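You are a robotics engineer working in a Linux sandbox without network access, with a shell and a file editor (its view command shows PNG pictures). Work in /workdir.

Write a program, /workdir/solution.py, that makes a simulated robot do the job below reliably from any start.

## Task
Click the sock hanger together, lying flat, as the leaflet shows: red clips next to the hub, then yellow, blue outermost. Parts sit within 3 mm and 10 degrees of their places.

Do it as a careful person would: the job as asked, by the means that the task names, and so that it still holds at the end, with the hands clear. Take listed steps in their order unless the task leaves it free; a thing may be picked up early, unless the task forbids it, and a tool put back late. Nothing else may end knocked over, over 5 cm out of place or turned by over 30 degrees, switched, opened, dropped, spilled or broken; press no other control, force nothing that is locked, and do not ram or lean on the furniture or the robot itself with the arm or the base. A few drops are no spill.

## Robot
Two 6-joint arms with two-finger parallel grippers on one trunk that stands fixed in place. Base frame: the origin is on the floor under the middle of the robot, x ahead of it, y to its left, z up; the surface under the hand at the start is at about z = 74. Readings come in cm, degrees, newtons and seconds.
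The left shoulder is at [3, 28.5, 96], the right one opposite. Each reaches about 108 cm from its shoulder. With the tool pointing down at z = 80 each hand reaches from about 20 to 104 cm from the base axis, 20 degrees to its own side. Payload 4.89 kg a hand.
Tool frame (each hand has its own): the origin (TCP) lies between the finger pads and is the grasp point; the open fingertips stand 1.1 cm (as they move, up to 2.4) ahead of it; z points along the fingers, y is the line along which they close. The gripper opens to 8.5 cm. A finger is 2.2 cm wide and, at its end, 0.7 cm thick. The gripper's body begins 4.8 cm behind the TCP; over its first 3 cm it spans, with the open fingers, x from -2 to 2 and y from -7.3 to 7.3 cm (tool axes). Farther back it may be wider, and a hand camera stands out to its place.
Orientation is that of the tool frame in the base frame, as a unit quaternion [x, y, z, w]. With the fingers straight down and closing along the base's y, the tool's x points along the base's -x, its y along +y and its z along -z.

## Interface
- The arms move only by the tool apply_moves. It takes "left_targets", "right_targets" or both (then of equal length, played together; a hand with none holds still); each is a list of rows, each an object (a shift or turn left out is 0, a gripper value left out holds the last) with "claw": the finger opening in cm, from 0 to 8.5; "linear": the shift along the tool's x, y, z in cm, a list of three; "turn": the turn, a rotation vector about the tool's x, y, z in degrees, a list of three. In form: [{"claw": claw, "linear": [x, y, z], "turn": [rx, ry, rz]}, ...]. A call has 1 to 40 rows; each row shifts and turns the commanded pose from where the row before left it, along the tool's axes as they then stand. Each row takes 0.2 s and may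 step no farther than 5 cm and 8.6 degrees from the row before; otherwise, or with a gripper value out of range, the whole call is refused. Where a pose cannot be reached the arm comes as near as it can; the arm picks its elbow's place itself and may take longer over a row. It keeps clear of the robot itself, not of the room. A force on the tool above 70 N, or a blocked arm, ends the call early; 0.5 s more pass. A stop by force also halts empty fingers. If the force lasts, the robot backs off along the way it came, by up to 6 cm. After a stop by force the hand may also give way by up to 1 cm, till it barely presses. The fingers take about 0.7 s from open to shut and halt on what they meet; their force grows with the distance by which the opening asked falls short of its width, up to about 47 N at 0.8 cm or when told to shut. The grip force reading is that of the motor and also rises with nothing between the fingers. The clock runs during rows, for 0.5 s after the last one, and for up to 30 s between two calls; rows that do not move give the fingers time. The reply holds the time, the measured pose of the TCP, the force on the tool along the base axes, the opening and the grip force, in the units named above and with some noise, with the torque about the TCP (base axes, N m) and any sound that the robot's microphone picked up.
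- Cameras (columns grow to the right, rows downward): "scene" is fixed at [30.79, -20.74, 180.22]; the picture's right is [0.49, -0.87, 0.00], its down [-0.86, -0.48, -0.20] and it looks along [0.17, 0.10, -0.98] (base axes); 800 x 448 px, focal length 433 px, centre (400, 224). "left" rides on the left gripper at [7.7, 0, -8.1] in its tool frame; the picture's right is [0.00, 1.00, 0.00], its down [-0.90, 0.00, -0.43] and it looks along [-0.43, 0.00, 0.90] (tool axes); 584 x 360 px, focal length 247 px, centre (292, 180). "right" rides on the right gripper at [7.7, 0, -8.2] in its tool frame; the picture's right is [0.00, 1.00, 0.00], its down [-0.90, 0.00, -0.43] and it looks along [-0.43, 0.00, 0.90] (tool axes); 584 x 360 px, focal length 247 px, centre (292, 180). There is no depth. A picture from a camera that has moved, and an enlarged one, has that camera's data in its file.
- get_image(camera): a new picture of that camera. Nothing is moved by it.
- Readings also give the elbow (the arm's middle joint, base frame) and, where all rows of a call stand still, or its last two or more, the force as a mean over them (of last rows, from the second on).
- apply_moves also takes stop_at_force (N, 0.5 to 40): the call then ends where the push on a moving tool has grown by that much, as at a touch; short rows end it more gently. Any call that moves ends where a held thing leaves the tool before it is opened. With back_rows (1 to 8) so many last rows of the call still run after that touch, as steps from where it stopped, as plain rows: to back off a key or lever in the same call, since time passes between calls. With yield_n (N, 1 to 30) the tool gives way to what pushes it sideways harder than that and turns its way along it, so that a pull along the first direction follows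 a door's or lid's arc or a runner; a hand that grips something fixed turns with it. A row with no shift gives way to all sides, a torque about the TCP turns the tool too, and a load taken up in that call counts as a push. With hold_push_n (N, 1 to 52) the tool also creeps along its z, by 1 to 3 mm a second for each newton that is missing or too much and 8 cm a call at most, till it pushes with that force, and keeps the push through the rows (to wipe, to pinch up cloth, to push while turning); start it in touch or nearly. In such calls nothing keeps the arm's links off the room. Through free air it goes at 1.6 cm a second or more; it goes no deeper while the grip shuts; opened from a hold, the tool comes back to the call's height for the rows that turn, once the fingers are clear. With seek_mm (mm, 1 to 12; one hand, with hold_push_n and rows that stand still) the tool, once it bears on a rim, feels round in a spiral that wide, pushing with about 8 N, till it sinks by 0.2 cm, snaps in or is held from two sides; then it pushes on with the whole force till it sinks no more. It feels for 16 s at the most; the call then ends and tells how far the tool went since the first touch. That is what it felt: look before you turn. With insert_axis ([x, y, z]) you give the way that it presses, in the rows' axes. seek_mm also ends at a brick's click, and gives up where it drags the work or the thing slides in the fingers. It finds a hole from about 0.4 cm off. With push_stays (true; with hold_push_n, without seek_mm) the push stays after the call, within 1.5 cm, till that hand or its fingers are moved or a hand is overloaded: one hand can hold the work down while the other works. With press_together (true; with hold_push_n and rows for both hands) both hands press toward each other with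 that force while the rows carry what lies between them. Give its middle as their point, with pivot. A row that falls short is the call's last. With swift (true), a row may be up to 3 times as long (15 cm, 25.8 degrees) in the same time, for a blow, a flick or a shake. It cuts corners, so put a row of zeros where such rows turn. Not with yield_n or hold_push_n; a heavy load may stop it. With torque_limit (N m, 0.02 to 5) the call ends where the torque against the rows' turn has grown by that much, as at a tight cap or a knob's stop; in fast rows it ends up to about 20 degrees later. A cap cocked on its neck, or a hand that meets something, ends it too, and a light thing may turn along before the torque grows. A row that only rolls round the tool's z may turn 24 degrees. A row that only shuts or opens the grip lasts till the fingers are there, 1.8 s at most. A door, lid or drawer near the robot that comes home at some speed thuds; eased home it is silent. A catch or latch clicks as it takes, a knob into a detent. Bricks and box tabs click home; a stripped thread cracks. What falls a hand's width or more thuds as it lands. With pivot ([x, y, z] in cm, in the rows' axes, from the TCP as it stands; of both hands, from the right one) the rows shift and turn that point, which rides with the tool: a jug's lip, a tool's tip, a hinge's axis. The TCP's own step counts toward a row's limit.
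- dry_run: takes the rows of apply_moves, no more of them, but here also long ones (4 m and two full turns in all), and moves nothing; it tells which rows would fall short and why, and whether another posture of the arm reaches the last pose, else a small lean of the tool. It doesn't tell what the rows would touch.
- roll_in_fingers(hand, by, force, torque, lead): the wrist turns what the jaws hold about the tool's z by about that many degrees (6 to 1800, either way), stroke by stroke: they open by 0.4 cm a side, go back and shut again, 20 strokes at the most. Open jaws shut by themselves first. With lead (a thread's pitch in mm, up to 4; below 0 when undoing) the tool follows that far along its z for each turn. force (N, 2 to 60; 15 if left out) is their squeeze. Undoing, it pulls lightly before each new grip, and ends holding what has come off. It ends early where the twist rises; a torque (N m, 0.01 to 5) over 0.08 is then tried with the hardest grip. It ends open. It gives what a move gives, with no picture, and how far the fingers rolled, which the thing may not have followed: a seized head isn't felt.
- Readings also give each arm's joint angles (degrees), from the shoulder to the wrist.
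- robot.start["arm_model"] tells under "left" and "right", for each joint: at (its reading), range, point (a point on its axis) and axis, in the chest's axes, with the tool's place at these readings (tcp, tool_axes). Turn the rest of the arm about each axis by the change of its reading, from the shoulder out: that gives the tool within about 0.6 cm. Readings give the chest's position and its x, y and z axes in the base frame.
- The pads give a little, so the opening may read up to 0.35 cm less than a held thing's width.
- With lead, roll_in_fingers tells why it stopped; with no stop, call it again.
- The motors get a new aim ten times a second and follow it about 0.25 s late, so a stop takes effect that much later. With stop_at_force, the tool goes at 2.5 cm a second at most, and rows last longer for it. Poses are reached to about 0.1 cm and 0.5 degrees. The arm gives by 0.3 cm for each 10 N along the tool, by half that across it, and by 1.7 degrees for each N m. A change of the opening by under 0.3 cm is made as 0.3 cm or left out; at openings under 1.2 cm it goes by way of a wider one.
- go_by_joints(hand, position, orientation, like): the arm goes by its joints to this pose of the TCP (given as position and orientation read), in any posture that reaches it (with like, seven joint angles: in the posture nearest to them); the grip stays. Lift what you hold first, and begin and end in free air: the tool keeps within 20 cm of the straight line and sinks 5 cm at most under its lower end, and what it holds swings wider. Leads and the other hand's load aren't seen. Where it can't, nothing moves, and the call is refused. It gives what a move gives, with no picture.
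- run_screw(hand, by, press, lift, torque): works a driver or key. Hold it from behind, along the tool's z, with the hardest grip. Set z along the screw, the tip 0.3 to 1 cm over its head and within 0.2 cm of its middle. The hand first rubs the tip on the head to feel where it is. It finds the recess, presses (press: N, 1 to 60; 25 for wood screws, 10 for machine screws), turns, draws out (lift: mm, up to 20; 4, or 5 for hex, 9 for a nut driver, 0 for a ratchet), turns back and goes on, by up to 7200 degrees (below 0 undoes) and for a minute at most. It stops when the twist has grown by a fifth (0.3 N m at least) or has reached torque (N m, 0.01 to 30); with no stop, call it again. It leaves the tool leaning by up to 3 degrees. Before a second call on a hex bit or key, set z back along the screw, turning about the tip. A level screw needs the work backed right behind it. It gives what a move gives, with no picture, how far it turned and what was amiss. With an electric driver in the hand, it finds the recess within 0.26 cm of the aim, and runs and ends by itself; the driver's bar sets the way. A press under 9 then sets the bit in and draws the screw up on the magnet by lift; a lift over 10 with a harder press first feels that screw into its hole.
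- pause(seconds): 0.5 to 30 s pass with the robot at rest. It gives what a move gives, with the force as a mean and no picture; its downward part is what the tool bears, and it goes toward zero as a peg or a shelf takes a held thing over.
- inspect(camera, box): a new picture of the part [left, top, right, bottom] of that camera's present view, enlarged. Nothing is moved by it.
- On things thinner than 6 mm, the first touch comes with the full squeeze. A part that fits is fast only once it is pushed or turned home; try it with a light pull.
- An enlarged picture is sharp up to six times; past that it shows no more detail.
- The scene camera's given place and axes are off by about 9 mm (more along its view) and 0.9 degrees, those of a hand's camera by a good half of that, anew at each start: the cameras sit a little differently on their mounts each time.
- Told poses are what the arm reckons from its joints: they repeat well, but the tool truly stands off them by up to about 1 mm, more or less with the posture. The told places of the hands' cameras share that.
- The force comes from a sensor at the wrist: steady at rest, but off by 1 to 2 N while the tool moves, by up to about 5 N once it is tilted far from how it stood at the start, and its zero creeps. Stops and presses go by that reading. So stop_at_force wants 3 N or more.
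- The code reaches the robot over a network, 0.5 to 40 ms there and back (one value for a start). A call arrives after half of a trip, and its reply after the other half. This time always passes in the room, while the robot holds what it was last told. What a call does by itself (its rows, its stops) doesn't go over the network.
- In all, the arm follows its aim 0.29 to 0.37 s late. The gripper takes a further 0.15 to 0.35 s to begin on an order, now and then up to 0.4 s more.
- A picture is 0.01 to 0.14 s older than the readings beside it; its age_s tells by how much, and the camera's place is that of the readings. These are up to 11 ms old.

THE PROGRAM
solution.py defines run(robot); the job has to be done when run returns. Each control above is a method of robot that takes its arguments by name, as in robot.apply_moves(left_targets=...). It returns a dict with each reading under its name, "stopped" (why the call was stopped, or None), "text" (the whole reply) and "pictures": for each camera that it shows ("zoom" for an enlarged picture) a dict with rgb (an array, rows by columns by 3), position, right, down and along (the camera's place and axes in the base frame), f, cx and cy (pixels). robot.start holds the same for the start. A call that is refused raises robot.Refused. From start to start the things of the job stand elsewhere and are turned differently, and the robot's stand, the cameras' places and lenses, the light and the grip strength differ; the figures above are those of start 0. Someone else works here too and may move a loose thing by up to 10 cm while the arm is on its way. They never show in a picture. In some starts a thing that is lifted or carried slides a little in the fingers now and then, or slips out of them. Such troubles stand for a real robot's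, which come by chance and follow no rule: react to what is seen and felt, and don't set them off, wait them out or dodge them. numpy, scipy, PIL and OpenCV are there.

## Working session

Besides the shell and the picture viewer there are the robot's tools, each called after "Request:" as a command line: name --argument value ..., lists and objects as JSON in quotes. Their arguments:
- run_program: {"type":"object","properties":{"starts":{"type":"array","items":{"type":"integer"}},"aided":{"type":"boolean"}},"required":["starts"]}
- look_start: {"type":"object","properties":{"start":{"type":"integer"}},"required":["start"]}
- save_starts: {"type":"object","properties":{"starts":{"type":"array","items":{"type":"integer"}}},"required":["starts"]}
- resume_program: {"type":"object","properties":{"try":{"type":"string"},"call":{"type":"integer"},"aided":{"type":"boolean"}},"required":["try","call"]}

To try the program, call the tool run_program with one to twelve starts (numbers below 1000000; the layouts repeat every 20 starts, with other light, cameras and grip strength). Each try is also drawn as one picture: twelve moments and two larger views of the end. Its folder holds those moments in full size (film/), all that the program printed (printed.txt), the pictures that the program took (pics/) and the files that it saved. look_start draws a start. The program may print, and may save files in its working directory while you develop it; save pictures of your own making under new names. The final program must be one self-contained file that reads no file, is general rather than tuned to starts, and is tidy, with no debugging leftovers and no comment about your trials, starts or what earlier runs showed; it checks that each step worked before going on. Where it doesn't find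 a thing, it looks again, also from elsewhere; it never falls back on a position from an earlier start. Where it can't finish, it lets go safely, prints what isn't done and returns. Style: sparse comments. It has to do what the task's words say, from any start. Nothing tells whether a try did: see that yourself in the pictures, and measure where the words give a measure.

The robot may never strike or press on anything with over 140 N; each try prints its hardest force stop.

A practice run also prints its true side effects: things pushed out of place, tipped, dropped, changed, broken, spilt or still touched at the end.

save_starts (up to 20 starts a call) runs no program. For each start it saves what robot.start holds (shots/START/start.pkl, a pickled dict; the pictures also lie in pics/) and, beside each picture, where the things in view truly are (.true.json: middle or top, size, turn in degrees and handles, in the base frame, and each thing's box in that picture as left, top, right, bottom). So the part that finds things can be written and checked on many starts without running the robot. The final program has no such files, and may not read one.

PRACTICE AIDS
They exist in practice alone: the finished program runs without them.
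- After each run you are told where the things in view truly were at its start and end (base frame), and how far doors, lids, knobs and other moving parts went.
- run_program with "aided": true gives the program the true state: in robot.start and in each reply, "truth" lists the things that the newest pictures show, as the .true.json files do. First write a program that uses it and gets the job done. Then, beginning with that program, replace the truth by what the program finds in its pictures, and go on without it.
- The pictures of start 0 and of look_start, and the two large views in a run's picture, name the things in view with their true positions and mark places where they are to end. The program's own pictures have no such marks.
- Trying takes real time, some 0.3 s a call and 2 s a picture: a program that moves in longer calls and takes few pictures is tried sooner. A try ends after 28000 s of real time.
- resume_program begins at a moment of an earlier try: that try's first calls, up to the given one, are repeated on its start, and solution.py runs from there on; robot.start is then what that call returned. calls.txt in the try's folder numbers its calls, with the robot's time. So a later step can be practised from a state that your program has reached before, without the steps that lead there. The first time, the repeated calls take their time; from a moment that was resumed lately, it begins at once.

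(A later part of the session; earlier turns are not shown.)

View /workdir/runs/010_start0/film.png

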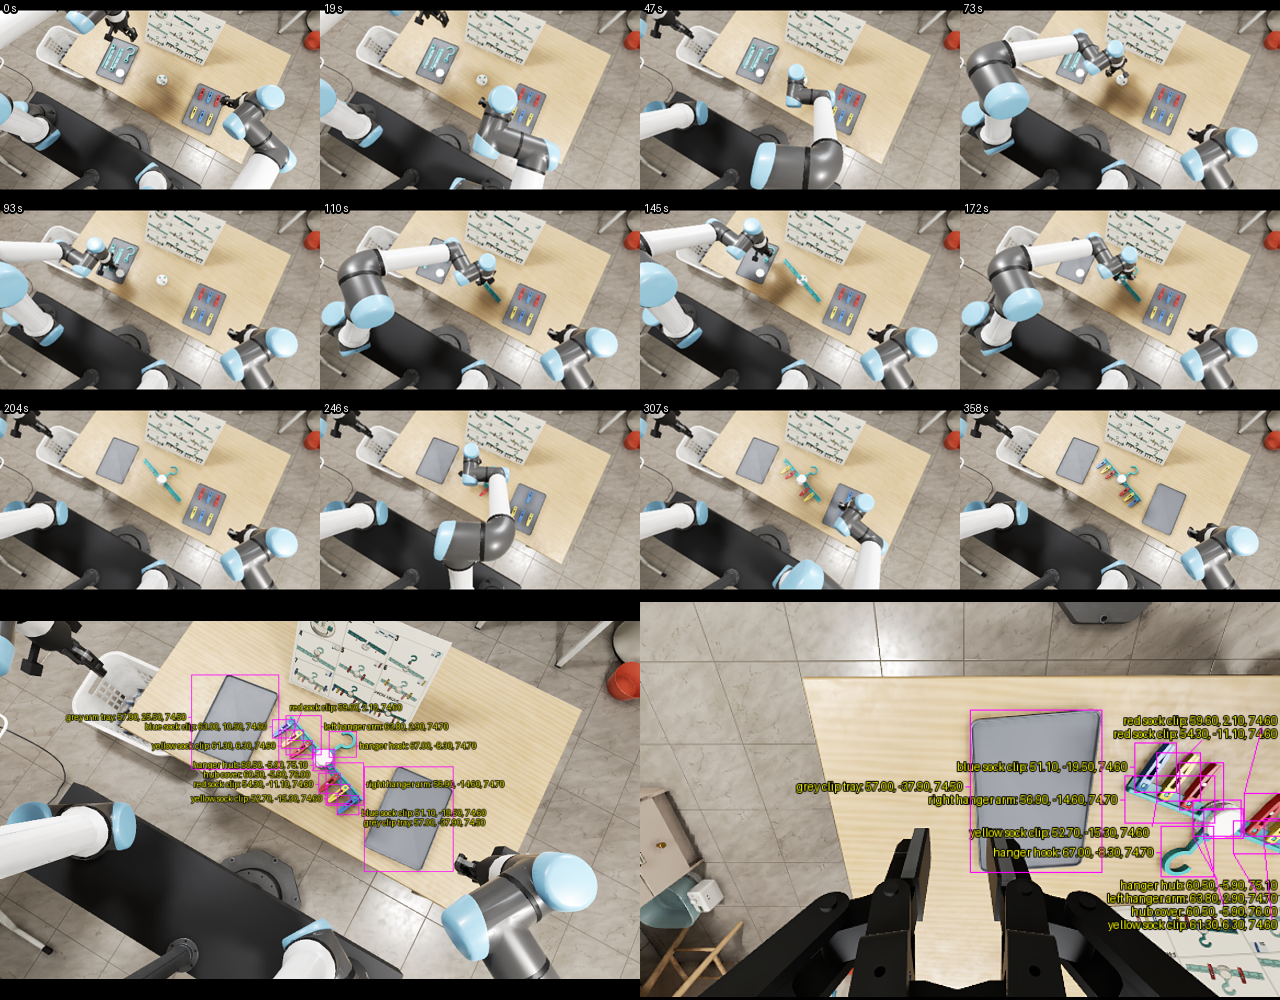

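```bash
cd /workdir/runs/010_start0 && grep -v "^    t" log.txt | cut -c1-150 | head -120
```

```text
  ov001 recognise hub score 0.91 n 303 moved [0.50 -0.42 -0.39 | 0.2 -0.4 -111.5] at [61.   -6.42 73.91] yaw -111.5 tilt 0.4
  ov002 recognise right arm score 0.94 n 333 moved [14.62 -0.37 -0.22 | 0.6 -0.8 179.9] at [51.22 24.98 74.08] yaw 6.9 tilt 0.6
  ov003 recognise left arm score 0.91 n 294 moved [-14.58 -0.50 -0.09 | 0.1 -0.5 179.8] at [65.44 32.13 74.21] yaw 6.9 tilt 0.3
  ov004 recognise hook score 0.96 n 227 moved [0.12 0.09 -0.16 | 0.5 -0.3 1.6] at [60.92 19.98 74.14] yaw -83.1 tilt 0.6
  ov005 recognise cover score 0.91 n 169 moved [-0.14 0.02 0.02 | -0.3 0.4 180.0] at [51.86 19.02 74.32] yaw 180.0 tilt 0.3
  ov006 recognise clip score 0.92 n 302 moved [-0.64 -6.29 -0.00 | -1.5 -1.4 -174.9] at [ 68.21 -32.64  74.3 ] yaw -84.9 tilt 1.3
  ov007 recognise clip score 0.91 n 302 moved [-0.05 0.26 -0.28 | -0.4 -0.1 4.5] at [ 54.58 -32.95  74.02] yaw -85.5 tilt 0.5
  ov008 recognise clip score 0.92 n 302 moved [0.10 0.43 -0.38 | -0.2 -0.8 4.5] at [ 55.51 -43.35  73.92] yaw -85.5 tilt 0.8
  ov009 recognise clip score 0.91 n 302 moved [-0.08 0.26 -0.41 | -0.2 -0.2 4.5] at [ 55.08 -38.17  73.89] yaw -85.5 tilt 0.3
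  ov010 recognise clip score 0.94 n 302 moved [0.19 -6.30 -0.31 | -0.2 0.2 -175.4] at [ 67.97 -37.06  73.99] yaw -85.4 tilt 0.2
  ov011 recognise clip score 0.91 n 287 moved [0.14 0.10 -0.42 | -0.3 -0.3 4.5] at [ 68.43 -42.39  73.88] yaw -85.5 tilt 0.4
survey lost []
  ov012 calibrate hub score 0.82 n 308 moved [-0.08 -0.57 -0.72 | 0.2 -0.1 0.3] at [60.5  -6.14 73.28] yaw -111.2 tilt 0.3
  ov013 calibrate hub score 0.76 n 291 moved [-0.00 -0.74 -0.74 | -0.0 0.1 0.4] at [60.32 -6.15 73.26] yaw -111.1 tilt 0.1
  ov014 calibrate hub score 0.83 n 287 moved [-0.20 -0.63 -0.72 | 0.1 -0.1 0.3] at [60.5  -6.   73.28] yaw -111.3 tilt 0.2
  ov015 calibrate hub score 0.85 n 291 moved [-0.08 -0.61 -0.71 | 0.2 -0.0 0.3] at [60.46 -6.12 73.29] yaw -111.2 tilt 0.2
  residual 0.7
calibrated right [0.08 0.30 -0.68 | 0.2 0.0 0.2] table 74.00
  ov016 calibrate hub score 0.90 n 302 moved [0.01 0.64 -0.31 | 0.3 -0.2 -0.1] at [60.98 -6.28 73.69] yaw -111.5 tilt 0.4
  ov017 calibrate hub score 0.83 n 309 moved [0.74 0.22 -0.34 | 0.1 -0.2 -0.1] at [60.32 -6.81 73.66] yaw -111.5 tilt 0.2
  ov018 calibrate hub score 0.87 n 286 moved [-0.63 0.06 -0.33 | 0.3 0.0 -0.1] at [60.67 -5.47 73.67] yaw -111.5 tilt 0.3
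  ov019 calibrate hub score 0.88 n 295 moved [-0.01 0.63 -0.31 | 0.3 -0.1 -0.1] at [60.97 -6.26 73.68] yaw -111.5 tilt 0.4
  residual 0.6
calibrated left [0.14 -0.44 -0.60 | 0.2 0.1 0.1] table 74.01
  ov020 measure right arm score 0.97 n 202 moved [-0.80 0.42 0.38 | -0.4 -0.3 0.0] at [50.38 25.29 74.47] yaw 6.9 tilt 0.5
  ov021 pick held right arm score 0.92 n 105 moved [-0.04 0.02 -0.01 | 1.0 0.9 0.4]
  ov022 thread held right arm score 0.99 n 105 moved [0.05 -0.02 -0.01 | -0.9 -1.1 -0.3]
  ov023 thread hub score 0.85 n 279 moved [0.01 0.00 -0.00 | 0.1 0.1 -0.0] at [60.25 -6.08 74.  ] yaw -111.6 tilt 0.1
  THREAD True above seat [-0.02 0.00 0.08 | -0.1 -0.3 0.1]
  ov024 check right arm score 0.95 n 206 moved [0.02 -0.05 0.02 | -0.0 0.1 0.1] at [59.42 -8.03 74.03] yaw -111.5 tilt 0.1
  ov025 check hub score 0.86 n 191 moved [0.01 -0.03 0.02 | 0.0 0.1 -0.9] at [60.22 -6.08 74.03] yaw -112.4 tilt 0.1
  CHECK right arm [0.01 0.01 0.02 | -0.0 0.1 0.9]
MOUNTED right arm real 138
  ov026 measure left arm score 0.94 n 279 moved [-0.81 0.44 0.30 | 0.1 0.5 -0.1] at [64.58 32.47 74.5 ] yaw 6.8 tilt 0.5
  ov027 pick held left arm score 0.93 n 67 moved [-0.05 0.02 0.02 | -0.3 0.5 0.2]
  ov028 thread held left arm score 0.97 n 66 moved [0.03 -0.02 -0.03 | 0.6 -0.1 -0.3]
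  ov029 thread hub score 0.90 n 196 moved [0.02 -0.02 0.01 | -0.0 0.1 0.2] at [60.2  -6.09 74.02] yaw -112.3 tilt 0.1
  THREAD True above seat [-0.02 -0.04 0.13 | 0.5 0.3 -0.1]
  ov030 check left arm score 0.98 n 216 moved [0.06 -0.06 0.01 | 0.3 0.1 0.2] at [60.92 -4.18 74.02] yaw -112.1 tilt 0.3
  ov031 check hub score 0.86 n 70 moved [0.07 -0.06 -0.01 | -0.0 -0.0 0.6] at [60.11 -6.13 74.  ] yaw -111.6 tilt 0.0
  CHECK left arm [-0.01 0.03 0.01 | 0.3 0.1 -0.5]
MOUNTED left arm real 184
  ov032 measure hook score 0.96 n 195 moved [-0.45 -0.84 0.36 | 0.5 -0.1 -0.1] at [60.03 20.32 74.5 ] yaw -83.2 tilt 0.5
  ov033 pick held hook score 0.98 n 95 moved [-0.06 0.00 0.06 | 0.6 -1.2 -1.3]
  ov034 thread held hook score 0.91 n 94 moved [0.01 0.11 -0.08 | 2.6 -0.3 -0.6]
  ov035 thread hub score 0.95 n 131 moved [-0.02 0.09 0.01 | 0.0 -0.0 -0.1] at [60.2  -6.14 74.02] yaw -111.8 tilt 0.1
  THREAD True above seat [-0.03 0.11 0.33 | 0.5 0.1 0.3]
  ov036 check hook score 0.99 n 125 moved [-0.09 0.17 -0.04 | 0.6 -0.1 1.8] at [62.62 -7.02 73.96] yaw -110.0 tilt 0.6
  ov037 check hub score 0.91 n 77 moved [-0.06 0.09 0.01 | 0.1 -0.0 0.3] at [60.3  -6.12 74.02] yaw -111.5 tilt 0.1
  CHECK hook [-0.02 0.09 -0.04 | 0.6 -0.1 1.5]
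MOUNTED hook real 240
  ov038 measure cover score 0.83 n 156 moved [-0.35 -0.80 0.23 | -0.0 -0.0 -0.0] at [51.06 19.37 74.56] yaw -90.0 tilt 0.0
  ov039 pick held cover score 0.95 n 96 moved [0.00 -0.01 -0.01 | -0.0 -0.0 0.0]
  ov040 thread held cover score 0.88 n 96 moved [0.00 0.00 -0.02 | -0.2 -0.0 -0.0]
  ov041 thread hub score 0.92 n 114 moved [-0.04 -0.00 0.01 | 0.0 -0.0 0.0] at [60.31 -6.09 74.02] yaw -111.5 tilt 0.0
  THREAD True above seat [-0.02 -0.03 0.20 | -0.1 -0.0 0.1]
  ov042 check cover score 0.72 n 166 moved [0.06 0.01 0.11 | -0.0 -0.0 -0.0] at [60.3  -6.15 75.52] yaw -111.5 tilt 0.1
  ov043 check hub score 0.83 n 65 moved [0.06 0.02 -0.00 | 0.0 -0.0 0.2] at [60.31 -6.16 74.  ] yaw -111.2 tilt 0.0
  CHECK cover [-0.00 -0.01 0.11 | -0.0 -0.0 -0.2]
MOUNTED cover real 283
  ov044 measure clip score 0.82 n 198 moved [-0.83 -0.79 0.29 | -1.8 -0.2 -0.2] at [ 67.35 -31.88  74.59] yaw -85.2 tilt 1.8
  ov045 pick held clip score 0.93 n 103 moved [-0.04 0.04 -0.03 | -0.1 0.0 0.0]
  ov046 thread held clip score 0.91 n 96 moved [0.01 0.03 -0.13 | -0.6 -0.5 0.1]
  ov047 thread right arm score 0.84 n 146 moved [-0.13 0.11 -0.01 | -0.1 0.0 0.6] at [59.7  -8.03 74.  ] yaw -110.6 tilt 0.1
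  THREAD True above seat [0.01 -0.03 0.08 | -0.7 -0.3 0.0]
  ov048 check clip score 0.87 n 215 moved [-0.04 -0.08 0.08 | 1.3 0.5 -0.3] at [ 57.13 -12.37  74.08] yaw -110.9 tilt 1.3
  ov049 check right arm score 0.85 n 155 moved [-0.01 -0.04 -0.01 | -0.0 0.0 -0.7] at [59.67 -8.01 73.99] yaw -111.3 tilt 0.1
  CHECK red clip of the right arm [-0.01 0.03 0.08 | 1.2 0.5 0.5]
MOUNTED red clip of the right arm real 328
  ov050 measure clip score 0.91 n 225 moved [-0.15 -0.23 0.69 | -1.4 -0.5 0.1] at [ 68.18 -42.26  74.57] yaw -85.4 tilt 1.5
  ov051 pick held clip score 0.93 n 106 moved [-0.01 0.05 0.02 | -0.2 -0.0 -0.2]
  ov052 thread held clip score 0.93 n 99 moved [-0.01 0.03 -0.07 | 0.1 0.1 0.1]
  ov053 thread left arm score 0.90 n 157 moved [-0.02 0.10 -0.02 | -0.0 0.1 -0.9] at [61.3  -4.11 73.98] yaw -112.2 tilt 0.1
  THREAD True above seat [-0.02 0.01 0.12 | -0.0 0.1 -0.0]
  ov054 check clip score 0.85 n 225 moved [-0.06 0.03 0.07 | 0.8 0.2 0.1] at [62.5   0.86 74.06] yaw -112.2 tilt 0.8
  ov055 check left arm score 0.81 n 149 moved [-0.06 0.01 -0.03 | -0.0 -0.1 -0.1] at [61.33 -4.06 73.97] yaw -112.3 tilt 0.1
  CHECK red clip of the left arm [0.00 0.01 0.07 | 0.8 0.2 0.2]
MOUNTED red clip of the left arm real 365
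  ov056 measure clip score 0.87 n 224 moved [-0.06 -0.18 0.60 | -1.8 0.0 0.1] at [ 54.4  -32.91  74.62] yaw -85.4 tilt 1.8
  ov057 pick held clip score 0.93 n 119 moved [0.03 0.02 -0.06 | -0.9 0.4 0.2]
  ov058 thread held clip score 0.95 n 113 moved [0.01 0.00 -0.03 | -0.2 -0.3 -0.0]
  ov059 thread right arm score 0.85 n 120 moved [0.01 0.01 -0.03 | -0.0 0.1 1.0] at [59.74 -7.96 73.97] yaw -111.3 tilt 0.1
  THREAD True above seat [-0.04 0.04 0.14 | -1.2 0.2 -0.1]
  ov060 check clip score 0.86 n 225 moved [-0.03 0.03 0.12 | -0.8 -0.1 -0.2] at [ 55.59 -16.5   74.12] yaw -111.5 tilt 0.8
  ov061 check right arm score 0.71 n 157 moved [-0.04 0.03 -0.00 | -0.0 0.0 0.2] at [59.78 -7.93 74.  ] yaw -111.1 tilt 0.1
  CHECK yellow clip of the right arm [0.01 -0.03 0.12 | -0.8 -0.1 -0.4]
MOUNTED yellow clip of the right arm real 398
  ov062 measure clip score 0.89 n 224 moved [-0.09 -0.30 0.72 | -1.6 0.3 0.1] at [ 55.2  -43.29  74.64] yaw -85.4 tilt 1.6
  ov063 pick held clip score 0.92 n 117 moved [-0.01 0.03 -0.08 | -0.8 -0.2 0.1]
  ov064 thread held clip score 0.96 n 110 moved [-0.00 -0.02 -0.03 | -0.8 -0.2 0.1]
  ov065 thread left arm score 0.96 n 142 moved [0.02 0.07 -0.02 | -0.0 0.0 -0.9] at [61.35 -4.05 73.97] yaw -112.0 tilt 0.0
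  THREAD True above seat [0.02 -0.07 0.14 | -1.4 -0.2 0.2]
  ov066 check clip score 0.86 n 225 moved [-0.02 -0.03 0.11 | -0.9 -0.0 0.2] at [64.14  5.09 74.11] yaw -111.8 tilt 0.9
  ov067 check left arm score 0.74 n 167 moved [-0.01 -0.01 -0.01 | -0.0 -0.1 -0.2] at [61.34 -4.03 73.99] yaw -112.2 tilt 0.1
  CHECK yellow clip of the left arm [-0.01 -0.04 0.11 | -0.9 -0.0 0.4]
MOUNTED yellow clip of the left arm real 434
  ov068 measure clip score 0.94 n 225 moved [-0.06 -0.25 0.67 | -1.1 -0.4 0.1] at [ 54.83 -38.13  74.56] yaw -85.4 tilt 1.2
  ov069 pick held clip score 0.94 n 105 moved [0.01 0.02 -0.02 | -0.7 0.0 0.6]
  ov070 thread held clip score 0.94 n 100 moved [0.01 0.05 -0.07 | 0.4 -0.3 -0.1]
  ov071 thread right arm score 0.81 n 111 moved [-0.05 0.02 -0.02 | -0.0 0.2 1.1] at [59.79 -7.89 73.98] yaw -111.0 tilt 0.2
  THREAD True above seat [-0.02 0.02 0.08 | -0.6 0.1 0.2]
  ov072 check clip score 0.92 n 224 moved [-0.02 -0.02 0.06 | -0.6 -0.4 0.2] at [ 54.01 -20.64  74.05] yaw -110.8 tilt 0.7
  ov073 check right arm score 0.69 n 70 moved [-0.04 -0.01 -0.02 | -0.0 0.1 0.1] at [59.8  -7.85 73.98] yaw -110.9 tilt 0.1
  CHECK blue clip of the right arm [0.02 -0.03 0.06 | -0.6 -0.4 0.1]
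MOUNTED blue clip of the right arm real 468
  ov074 measure clip score 0.92 n 225 moved [-0.01 -0.19 0.57 | -1.4 -0.0 0.0] at [ 67.78 -37.07  74.57] yaw -85.4 tilt 1.4
  ov075 pick held clip score 0.93 n 104 moved [0.04 0.03 0.00 | -0.2 -0.0 -0.1]
  ov076 thread held clip score 0.93 n 98 moved [0.00 0.01 -0.07 | -0.4 -0.0 0.0]
  ov077 thread left arm score 0.82 n 110 moved [0.02 0.12 -0.02 | -0.0 -0.1 -1.1] at [61.4  -3.99 73.98] yaw -112.0 tilt 0.1
  THREAD True above seat [0.01 0.03 0.10 | -0.7 -0.1 -0.4]
  ov078 check clip score 0.95 n 225 moved [-0.07 -0.03 0.08 | -0.7 0.6 -0.4] at [65.91  9.37 74.08] yaw -112.4 tilt 0.9
  ov079 check left arm score 0.80 n 61 moved [-0.06 0.00 -0.03 | -0.0 -0.2 -0.1] at [61.42 -3.93 73.97] yaw -112.2 tilt 0.2
  CHECK blue clip of the left arm [-0.01 -0.06 0.08 | -0.7 0.6 -0.2]
MOUNTED blue clip of the left arm real 509
>>> The hanger is clicked together.
```

```bash
cd /workdir/runs/010_start0 && ls | grep -v "^ov" && grep -E "press<|feel<thread|move<thread|let_go" log.txt | cut -c1-170 | head -48; tail -5 printed.txt
```

```text
calls.txt
film
film.png
log.txt
map.png
pics
printed.txt
solution.py
views.pkl
    t100 l move<thread<mount [59.04 -9.16 78.23] yaw -112 miss [-0.01  0.03  0.03] F [-0.1  0.3  0. ] w 2.2  
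    t103 l feel<thread<mount [59.05 -9.17 77.08] yaw -112 miss [0.   0.02 0.38] F [-0.7 -1.4  0.9] w 2.2 stopped in row 7 (left hand): the force on the tool changed by as
    t103 l press<mount<do [59.02 -9.2  77.07] yaw -112 miss [-0.03 -0.03  0.24] F [-0.4 -0.3  4.4] w 2.2  
    t104 l press<mount<do [59.05 -9.21 77.06] yaw -112 miss [ 0.   -0.04  0.48] F [-2.7  0.7 10.2] w 2.2  
    t105 l press<mount<do [59.06 -9.2  77.05] yaw -112 miss [ 0.01 -0.03  0.72] F [-2.6 -0.5 14. ] w 2.2  
    t106 l press<mount<do [59.01 -9.19 76.95] yaw -112 miss [-0.04 -0.02  0.87] F [-2.3  2.3 18.6] w 2.2  ['heard: snap']
    t108 l let_go<mount<do [59.01 -9.18 76.95] yaw -112 miss [0.   0.01 0.  ] F [-0.2 -0.6 -0.4] w 3.2  
    t110 l move<let_go<mount [59.02 -9.18 82.04] yaw -112 miss [ 0.01  0.01 -0.91] F [-1.1 -0.1 -0.2] w 3.2  
    t129 l move<thread<mount [61.48 -2.88 78.22] yaw -112 miss [-0.06 -0.02  0.02] F [-0.7 -0.9 -0.2] w 2.2  
    t131 l feel<thread<mount [61.51 -2.84 77.13] yaw -112 miss [-0.03  0.02  0.43] F [-0.7  0.3  1.1] w 2.2 stopped in row 7 (left hand): the force on the tool changed by
    t132 l press<mount<do [61.52 -2.86 77.13] yaw -112 miss [ 0.01 -0.02  0.25] F [-1.   0.1  4.5] w 2.2  
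    t133 l press<mount<do [61.55 -2.87 77.12] yaw -112 miss [ 0.04 -0.03  0.49] F [-2.4  2.2 10.7] w 2.2  
    t134 l press<mount<do [61.54 -2.87 77.11] yaw -112 miss [ 0.03 -0.03  0.73] F [-1.   1.6 14.6] w 2.2  
    t134 l press<mount<do [61.56 -2.87 77.1 ] yaw -112 miss [ 0.05 -0.03  0.97] F [-3.4  1.7 21. ] w 2.2  
    t135 l press<mount<do [61.54 -2.85 77.01] yaw -112 miss [ 0.03 -0.01  1.13] F [-2.5  3.3 24.1] w 2.2  ['heard: snap']
    t137 l let_go<mount<do [61.53 -2.85 77.01] yaw -112 miss [-0.01  0.    0.  ] F [0.1 0.1 0. ] w 3.2  
    t139 l move<let_go<mount [61.48 -2.86 81.86] yaw -112 miss [-0.06 -0.01 -1.15] F [-1.1 -0.1 -0.2] w 3.2  
    t156 l move<thread<mount [63.   -7.19 78.09] yaw -20 miss [ 0.05  0.06 -0.05] F [-0.2 -0.1  0.4] w 2.31  
    t158 l feel<thread<mount [63.04 -7.25 77.28] yaw -20 miss [ 0.09 -0.    0.64] F [-0.3  0.2 -0.6] w 2.27 stopped in row 6 (left hand): the force on the tool changed by
    t159 l press<mount<do [63.06 -7.27 77.25] yaw -20 miss [ 0.02 -0.02  0.22] F [-0.8 -0.3  2.6] w 2.27  
    t159 l press<mount<do [63.05 -7.25 77.15] yaw -20 miss [0.01 0.   0.37] F [-2.   0.2  5.8] w 2.27  
    t160 l press<mount<do [63.04 -7.23 77.06] yaw -20 miss [0.   0.02 0.53] F [-2.7  0.  10.3] w 2.27  
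    t161 l press<mount<do [63.04 -7.25 77.05] yaw -20 miss [0.   0.   0.77] F [-1.7  1.2 14.2] w 2.27  
    t162 l press<mount<do [63.07 -7.28 77.03] yaw -20 miss [ 0.03 -0.03  1.  ] F [-3.   2.2 19.5] w 2.27  
    t163 l press<mount<do [63.09 -7.29 76.94] yaw -20 miss [ 0.05 -0.04  1.16] F [-4.2  4.1 23.3] w 2.27  
    t164 l press<mount<do [63.09 -7.29 76.93] yaw -20 miss [ 0.05 -0.04  1.4 ] F [-5.6  5.7 28.5] w 2.27  
    t164 l press<mount<do [63.11 -7.3  76.93] yaw -20 miss [ 0.07 -0.05  1.65] F [-6.4  6.4 32.4] w 2.27  
    t165 l press<mount<do [63.12 -7.3  76.92] yaw -20 miss [ 0.08 -0.05  1.89] F [-6.6  5.6 38.6] w 2.27  
    t166 l press<mount<do [63.12 -7.3  76.91] yaw -20 miss [ 0.08 -0.05  2.13] F [-8.   6.5 43.7] w 2.27  
    t167 l press<mount<do [63.13 -7.3  76.91] yaw -20 miss [ 0.09 -0.05  2.38] F [-8.8  7.2 46.7] w 2.27  
    t168 l press<mount<do [63.13 -7.3  76.91] yaw -20 miss [ 0.09 -0.05  2.63] F [-10.3   9.   53.7] w 2.27  
    t170 l let_go<mount<do [63.26 -7.3  76.95] yaw -20 miss [0.13 0.   0.04] F [-1.   0.2  0.5] w 3.28  ['heard: snap']
    t172 l move<let_go<mount [62.94 -7.32 80.37] yaw -20 miss [-0.19 -0.02 -2.54] F [-0.7 -0.2 -0.1] w 3.28  
    t187 l move<thread<mount [60.37 -6.08 79.02] yaw -22 miss [-0.    0.01  0.06] F [-1.1 -1.  -0.6] w 5.36  
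    t189 l feel<thread<mount [60.34 -6.06 77.96] yaw -22 miss [-0.03  0.03  0.5 ] F [-1.1  0.4  1.3] w 5.36 stopped in row 7 (left hand): the force on the tool changed by
    t190 l press<mount<do [60.36 -6.08 77.95] yaw -22 miss [ 0.02 -0.02  0.24] F [-2.1  1.6  7.2] w 5.36  
    t191 l press<mount<do [60.38 -6.1  77.94] yaw -22 miss [ 0.04 -0.04  0.48] F [-3.   2.2 11.2] w 5.36  
    t192 l press<mount<do [60.4  -6.13 77.94] yaw -22 miss [ 0.06 -0.07  0.73] F [-4.5  3.  15.5] w 5.36  
    t192 l press<mount<do [60.41 -6.14 77.93] yaw -22 miss [ 0.07 -0.08  0.97] F [-6.4  4.3 21.5] w 5.36  
    t193 l press<mount<do [60.4  -6.11 77.82] yaw -22 miss [ 0.06 -0.05  1.11] F [-6.1  3.1 23.7] w 5.36  ['heard: snap']
    t195 l let_go<mount<do [60.4  -6.1  77.82] yaw -22 miss [0.   0.01 0.  ] F [-0.9  0.4  0.4] w 6.44  
    t197 l move<let_go<mount [60.42 -6.13 82.65] yaw -22 miss [ 0.02 -0.02 -1.17] F [-0.2  0.1 -0.2] w 6.44  
    t220 r move<thread<mount [ 56.43 -12.18  78.22] yaw -21 miss [-0.08  0.   -0.06] F [-0.1  0.4  0.6] w 1.79  
    t221 r feel<thread<mount [ 56.47 -12.18  77.16] yaw -21 miss [-0.04  0.    0.38] F [-0.3  0.3  1.6] w 1.79 stopped in row 6 (right hand): the force on the tool change
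    t222 r press<mount<do [ 56.48 -12.18  77.15] yaw -21 miss [0.01 0.   0.24] F [-1.   0.1  5.7] w 1.79  
    t223 r press<mount<do [ 56.5  -12.16  77.14] yaw -21 miss [0.03 0.02 0.48] F [-2.7 -0.8 12.9] w 1.79  
    t224 r press<mount<do [ 56.51 -12.15  77.13] yaw -21 miss [0.04 0.03 0.72] F [-3.9 -1.  17.9] w 1.79  
    t225 r press<mount<do [ 56.45 -12.14  77.02] yaw -21 miss [-0.02  0.04  0.86] F [-5.4 -2.1 22.2] w 1.79  ['heard: snap']
The hanger is clicked together.
```

Request:
run_program --starts '[3,5,8,16,17,18]'

```text
start 3: the program ran to its end; ended at 416 s after 269 calls; force stops 0; side effects: none; picture: runs/011_start3/film.png
truly, at the start (base frame, cm): hanger hub middle [56.1, 5.8, 75.0], turned -95.0 degrees; left hanger arm middle [51.7, 46.0, 75.2], turned 0.0 degrees; right hanger arm middle [51.3, 40.6, 75.2], turned 0.0 degrees; hanger hook middle [57.4, 34.7, 75.2], turned -90.0 degrees; hub cover middle [44.0, 34.8, 75.0], turned -90.0 degrees; red sock clip middle [59.2, -17.3, 75.1], turned -91.0 degrees; yellow sock clip middle [46.1, -27.4, 75.1], turned -91.0 degrees; blue sock clip middle [46.1, -22.2, 75.1], turned -91.0 degrees; red sock clip middle [59.0, -27.7, 75.1], turned -91.0 degrees; yellow sock clip middle [46.2, -17.0, 75.1], turned -91.0 degrees; blue sock clip middle [59.1, -22.5, 75.1], turned -91.0 degrees; grey clip tray middle [51.4, -22.3, 74.5], turned -91.0 degrees; grey arm tray middle [51.5, 40.0, 74.5], turned -90.0 degrees; sock hanger leaflet middle [82.7, 3.5, 87.3], turned -91.0 degrees
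truly, at the end (base frame, cm): hanger hub middle [52.3, 9.7, 75.1], turned -86.0 degrees; left hanger arm middle [51.5, 19.1, 74.7], turned -86.0 degrees; right hanger arm middle [52.8, 0.4, 74.7], turned -85.0 degrees; hanger hook middle [59.1, 10.3, 74.7], turned -85.0 degrees; hub cover middle [52.3, 9.7, 76.0], turned -115.0 degrees; red sock clip middle [49.0, 2.3, 74.6], turned -85.0 degrees; yellow sock clip middle [47.7, 21.1, 74.6], turned -86.0 degrees; blue sock clip middle [49.8, -6.7, 74.6], turned -85.0 degrees; red sock clip middle [48.0, 16.6, 74.6], turned -86.0 degrees; yellow sock clip middle [49.4, -2.2, 74.6], turned -85.0 degrees; blue sock clip middle [47.4, 25.6, 74.6], turned -86.0 degrees; grey arm tray middle [51.5, 40.0, 74.5], turned -90.0 degrees; grey clip tray middle [51.4, -22.3, 74.5], turned -91.0 degrees
Trying again: the hook needs another grip
The hanger is clicked together.

start 5: the program ran to its end; ended at 404 s after 252 calls; force stops 0; side effects: none; picture: runs/011_start5/film.png
truly, at the start (base frame, cm): hanger hub middle [65.9, 0.1, 75.0], turned -104.0 degrees; left hanger arm middle [60.8, 36.0, 75.2], turned 3.0 degrees; right hanger arm middle [60.7, 30.6, 75.2], turned 3.0 degrees; hanger hook middle [67.1, 25.1, 75.2], turned -87.0 degrees; hub cover middle [53.7, 24.5, 75.0], turned -87.0 degrees; red sock clip middle [67.5, -29.0, 75.1], turned -90.0 degrees; yellow sock clip middle [54.5, -39.4, 75.1], turned -90.0 degrees; blue sock clip middle [54.5, -34.2, 75.1], turned -90.0 degrees; red sock clip middle [67.5, -39.4, 75.1], turned -90.0 degrees; yellow sock clip middle [54.5, -29.0, 75.1], turned -90.0 degrees; blue sock clip middle [67.5, -34.2, 75.1], turned -90.0 degrees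; grey clip tray middle [59.8, -34.2, 74.5], turned -90.0 degrees; grey arm tray middle [60.9, 30.1, 74.5], turned -87.0 degrees; sock hanger leaflet middle [86.2, -4.0, 87.3], turned -89.0 degrees
truly, at the end (base frame, cm): hanger hub middle [59.8, -1.6, 75.1], turned -106.0 degrees; left hanger arm middle [62.0, 7.6, 74.7], turned -104.0 degrees; right hanger arm middle [56.9, -10.5, 74.7], turned -107.0 degrees; hanger hook middle [66.4, -3.6, 74.7], turned -107.0 degrees; hub cover middle [59.8, -1.6, 76.0], turned 166.0 degrees; red sock clip middle [54.1, -7.2, 74.6], turned -107.0 degrees; yellow sock clip middle [59.0, 10.6, 74.6], turned -104.0 degrees; blue sock clip middle [60.2, 14.9, 74.6], turned -104.0 degrees; red sock clip middle [57.9, 6.2, 74.6], turned -104.0 degrees; yellow sock clip middle [52.7, -11.5, 74.6], turned -107.0 degrees; blue sock clip middle [51.4, -15.8, 74.6], turned -107.0 degrees; grey clip tray middle [59.8, -34.2, 74.5], turned -90.0 degrees; grey arm tray middle [60.9, 30.1, 74.5], turned -87.0 degrees
Trying again: the hub is not where it was
The hanger is clicked together.

start 8: the program ran to its end; ended at 475 s after 290 calls; force stops 0; side effects: none; picture: runs/011_start8/film.png
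truly, at the start (base frame, cm): hanger hub middle [60.7, -8.9, 75.0], turned -95.0 degrees; left hanger arm middle [55.9, 31.3, 75.2], turned 5.0 degrees; right hanger arm middle [56.0, 25.9, 75.2], turned 5.0 degrees; hanger hook middle [63.2, 19.9, 75.2], turned 88.0 degrees; hub cover middle [49.2, 19.5, 75.0], turned -85.0 degrees; red sock clip middle [63.9, -34.0, 75.1], turned -92.0 degrees; yellow sock clip middle [50.6, -44.0, 75.1], turned -92.0 degrees; blue sock clip middle [50.7, -38.8, 75.1], turned -92.0 degrees; red sock clip middle [63.6, -44.4, 75.1], turned -92.0 degrees; yellow sock clip middle [50.9, -33.6, 75.1], turned -92.0 degrees; blue sock clip middle [63.7, -39.2, 75.1], turned -92.0 degrees; grey clip tray middle [56.0, -39.0, 74.5], turned -92.0 degrees; grey arm tray middle [56.3, 25.3, 74.5], turned -85.0 degrees; sock hanger leaflet middle [86.0, -0.9, 87.3], turned -84.0 degrees
truly, at the end (base frame, cm): hanger hub middle [54.5, -6.9, 75.1], turned -105.0 degrees; left hanger arm middle [56.7, 2.2, 74.7], turned -105.0 degrees; right hanger arm middle [51.8, -15.9, 74.7], turned -105.0 degrees; hanger hook middle [61.1, -8.6, 74.7], turned -105.0 degrees; hub cover middle [54.5, -6.9, 76.0], turned -98.0 degrees; red sock clip middle [48.9, -12.7, 74.6], turned -106.0 degrees; yellow sock clip middle [47.7, -17.1, 74.6], turned -106.0 degrees; blue sock clip middle [46.5, -21.4, 74.6], turned -106.0 degrees; red sock clip middle [52.6, 1.0, 74.6], turned -105.0 degrees; yellow sock clip middle [53.7, 5.3, 74.6], turned -105.0 degrees; blue sock clip middle [54.9, 9.6, 74.6], turned -105.0 degrees; grey clip tray middle [56.0, -39.0, 74.5], turned -92.0 degrees; grey arm tray middle [56.3, 25.3, 74.5], turned -85.0 degrees
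Trying again: the left arm is not where it was
Trying again: the left arm slipped out
Trying again: the left arm needs another grip
Trying again: the red clip of the left arm is not where it was
The hanger is clicked together.

start 16: the program ran to its end; ended at 382 s after 253 calls; force stops 0; side effects: none; picture: runs/011_start16/film.png
truly, at the start (base frame, cm): hanger hub middle [72.6, 9.2, 75.0], turned -113.0 degrees; left hanger arm middle [67.2, 46.2, 75.2], turned 2.0 degrees; right hanger arm middle [66.9, 40.8, 75.2], turned 2.0 degrees; hanger hook middle [73.2, 35.2, 75.2], turned -88.0 degrees; hub cover middle [59.8, 34.9, 75.0], turned -88.0 degrees; red sock clip middle [74.3, -18.7, 75.1], turned -89.0 degrees; yellow sock clip middle [61.4, -29.3, 75.1], turned -89.0 degrees; blue sock clip middle [61.3, -24.1, 75.1], turned -89.0 degrees; red sock clip middle [74.4, -29.1, 75.1], turned -89.0 degrees; yellow sock clip middle [61.3, -18.9, 75.1], turned -89.0 degrees; blue sock clip middle [74.3, -23.9, 75.1], turned -89.0 degrees; grey arm tray middle [67.1, 40.3, 74.5], turned -88.0 degrees; grey clip tray middle [66.6, -24.0, 74.5], turned -89.0 degrees; sock hanger leaflet middle [94.5, 3.0, 87.3], turned -91.0 degrees
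truly, at the end (base frame, cm): hanger hub middle [69.2, 8.3, 75.1], turned -70.0 degrees; left hanger arm middle [65.9, 17.0, 74.7], turned -71.0 degrees; right hanger arm middle [72.4, -0.6, 74.7], turned -69.0 degrees; hanger hook middle [75.7, 10.6, 74.7], turned -70.0 degrees; hub cover middle [69.2, 8.3, 76.0], turned -91.0 degrees; red sock clip middle [68.2, 0.2, 74.6], turned -69.0 degrees; yellow sock clip middle [61.7, 17.9, 74.6], turned -71.0 degrees; blue sock clip middle [71.4, -8.1, 74.6], turned -69.0 degrees; red sock clip middle [63.2, 13.7, 74.6], turned -71.0 degrees; yellow sock clip middle [69.8, -4.0, 74.6], turned -69.0 degrees; blue sock clip middle [60.3, 22.2, 74.6], turned -71.0 degrees; grey arm tray middle [67.1, 40.3, 74.5], turned -88.0 degrees; sock hanger leaflet middle [94.5, 3.0, 87.3], turned -91.0 degrees
Trying again: the cover is not where it was
The hanger is clicked together.

start 17: the program ran to its end; ended at 392 s after 251 calls; force stops 0; side effects: none; picture: runs/011_start17/film.png
truly, at the start (base frame, cm): hanger hub middle [61.3, 13.2, 75.0], turned -129.0 degrees; left hanger arm middle [59.5, 50.9, 75.2], turned -6.0 degrees; right hanger arm middle [58.5, 45.6, 75.2], turned -6.0 degrees; hanger hook middle [64.0, 39.1, 75.2], turned -96.0 degrees; hub cover middle [50.7, 40.7, 75.0], turned -96.0 degrees; red sock clip middle [62.0, -11.6, 75.1], turned -89.0 degrees; yellow sock clip middle [49.1, -22.1, 75.1], turned -89.0 degrees; blue sock clip middle [49.1, -16.9, 75.1], turned -89.0 degrees; red sock clip middle [62.1, -22.0, 75.1], turned -89.0 degrees; yellow sock clip middle [49.0, -11.8, 75.1], turned -89.0 degrees; blue sock clip middle [62.1, -16.8, 75.1], turned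 -89.0 degrees; grey clip tray middle [54.4, -16.9, 74.5], turned -89.0 degrees; grey arm tray middle [58.7, 45.0, 74.5], turned -96.0 degrees; sock hanger leaflet middle [83.0, 7.8, 87.3], turned -81.0 degrees
truly, at the end (base frame, cm): hanger hub middle [55.4, 10.3, 75.1], turned -123.0 degrees; left hanger arm middle [60.3, 18.3, 74.7], turned -123.0 degrees; right hanger arm middle [50.2, 2.5, 74.7], turned -122.0 degrees; hanger hook middle [61.1, 6.6, 74.7], turned -122.0 degrees; hub cover middle [55.4, 10.3, 76.0], turned 142.0 degrees; red sock clip middle [48.3, 6.3, 74.6], turned -121.0 degrees; yellow sock clip middle [58.4, 22.1, 74.6], turned -122.0 degrees; blue sock clip middle [43.6, -1.3, 74.6], turned -122.0 degrees; red sock clip middle [56.0, 18.4, 74.6], turned -123.0 degrees; yellow sock clip middle [45.9, 2.5, 74.6], turned -122.0 degrees; blue sock clip middle [60.8, 25.9, 74.6], turned -123.0 degrees; sock hanger leaflet middle [83.0, 7.8, 87.3], turned -81.0 degrees; grey arm tray middle [58.7, 45.0, 74.5], turned -96.0 degrees
Trying again: the fingers did not get the left arm
The hanger is clicked together.

start 18: the program ran to its end; ended at 606 s after 357 calls; force stops 0; side effects: none; picture: runs/011_start18/film.png
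truly, at the start (base frame, cm): hanger hub middle [51.9, 0.0, 75.0], turned -86.0 degrees; left hanger arm middle [53.4, 35.9, 75.2], turned 12.0 degrees; right hanger arm middle [48.6, 30.4, 75.2], turned 5.0 degrees; hanger hook middle [55.2, 25.1, 75.2], turned -85.0 degrees; hub cover middle [41.8, 24.0, 75.0], turned -85.0 degrees; red sock clip middle [53.3, -29.1, 75.1], turned -91.0 degrees; yellow sock clip middle [40.1, -39.3, 75.1], turned -91.0 degrees; blue sock clip middle [40.2, -34.1, 75.1], turned -91.0 degrees; red sock clip middle [53.1, -39.5, 75.1], turned -91.0 degrees; yellow sock clip middle [40.3, -28.9, 75.1], turned -91.0 degrees; blue sock clip middle [53.2, -34.3, 75.1], turned -91.0 degrees; grey clip tray middle [45.5, -34.2, 74.5], turned -91.0 degrees; sock hanger leaflet middle [77.7, -8.6, 87.3], turned -80.0 degrees; grey arm tray middle [48.8, 29.8, 74.5], turned -85.0 degrees
truly, at the end (base frame, cm): hanger hub middle [39.8, -0.4, 75.1], turned -83.0 degrees; left hanger arm middle [38.5, 8.9, 74.7], turned -83.0 degrees; right hanger arm middle [40.6, -9.7, 74.7], turned -84.0 degrees; hanger hook middle [46.6, 0.5, 74.7], turned -82.0 degrees; hub cover middle [39.8, -0.4, 76.0], turned -162.0 degrees; red sock clip middle [36.8, -7.9, 74.6], turned -84.0 degrees; yellow sock clip middle [34.6, 10.7, 74.6], turned -83.0 degrees; blue sock clip middle [34.1, 15.1, 74.6], turned -83.0 degrees; red sock clip middle [35.1, 6.2, 74.6], turned -83.0 degrees; yellow sock clip middle [37.3, -12.4, 74.6], turned -83.0 degrees; blue sock clip middle [37.8, -16.8, 74.6], turned -83.0 degrees; grey clip tray middle [45.5, -34.2, 74.5], turned -91.0 degrees; grey arm tray middle [48.8, 29.8, 74.5], turned -85.0 degrees
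Trying again: the left arm needs another grip
Trying again: the hook needs another grip
Trying again: the hook needs another grip
Trying again: the hook needs another grip
Trying again: the blue clip of the right arm is not where it was
The hanger is clicked together.
```

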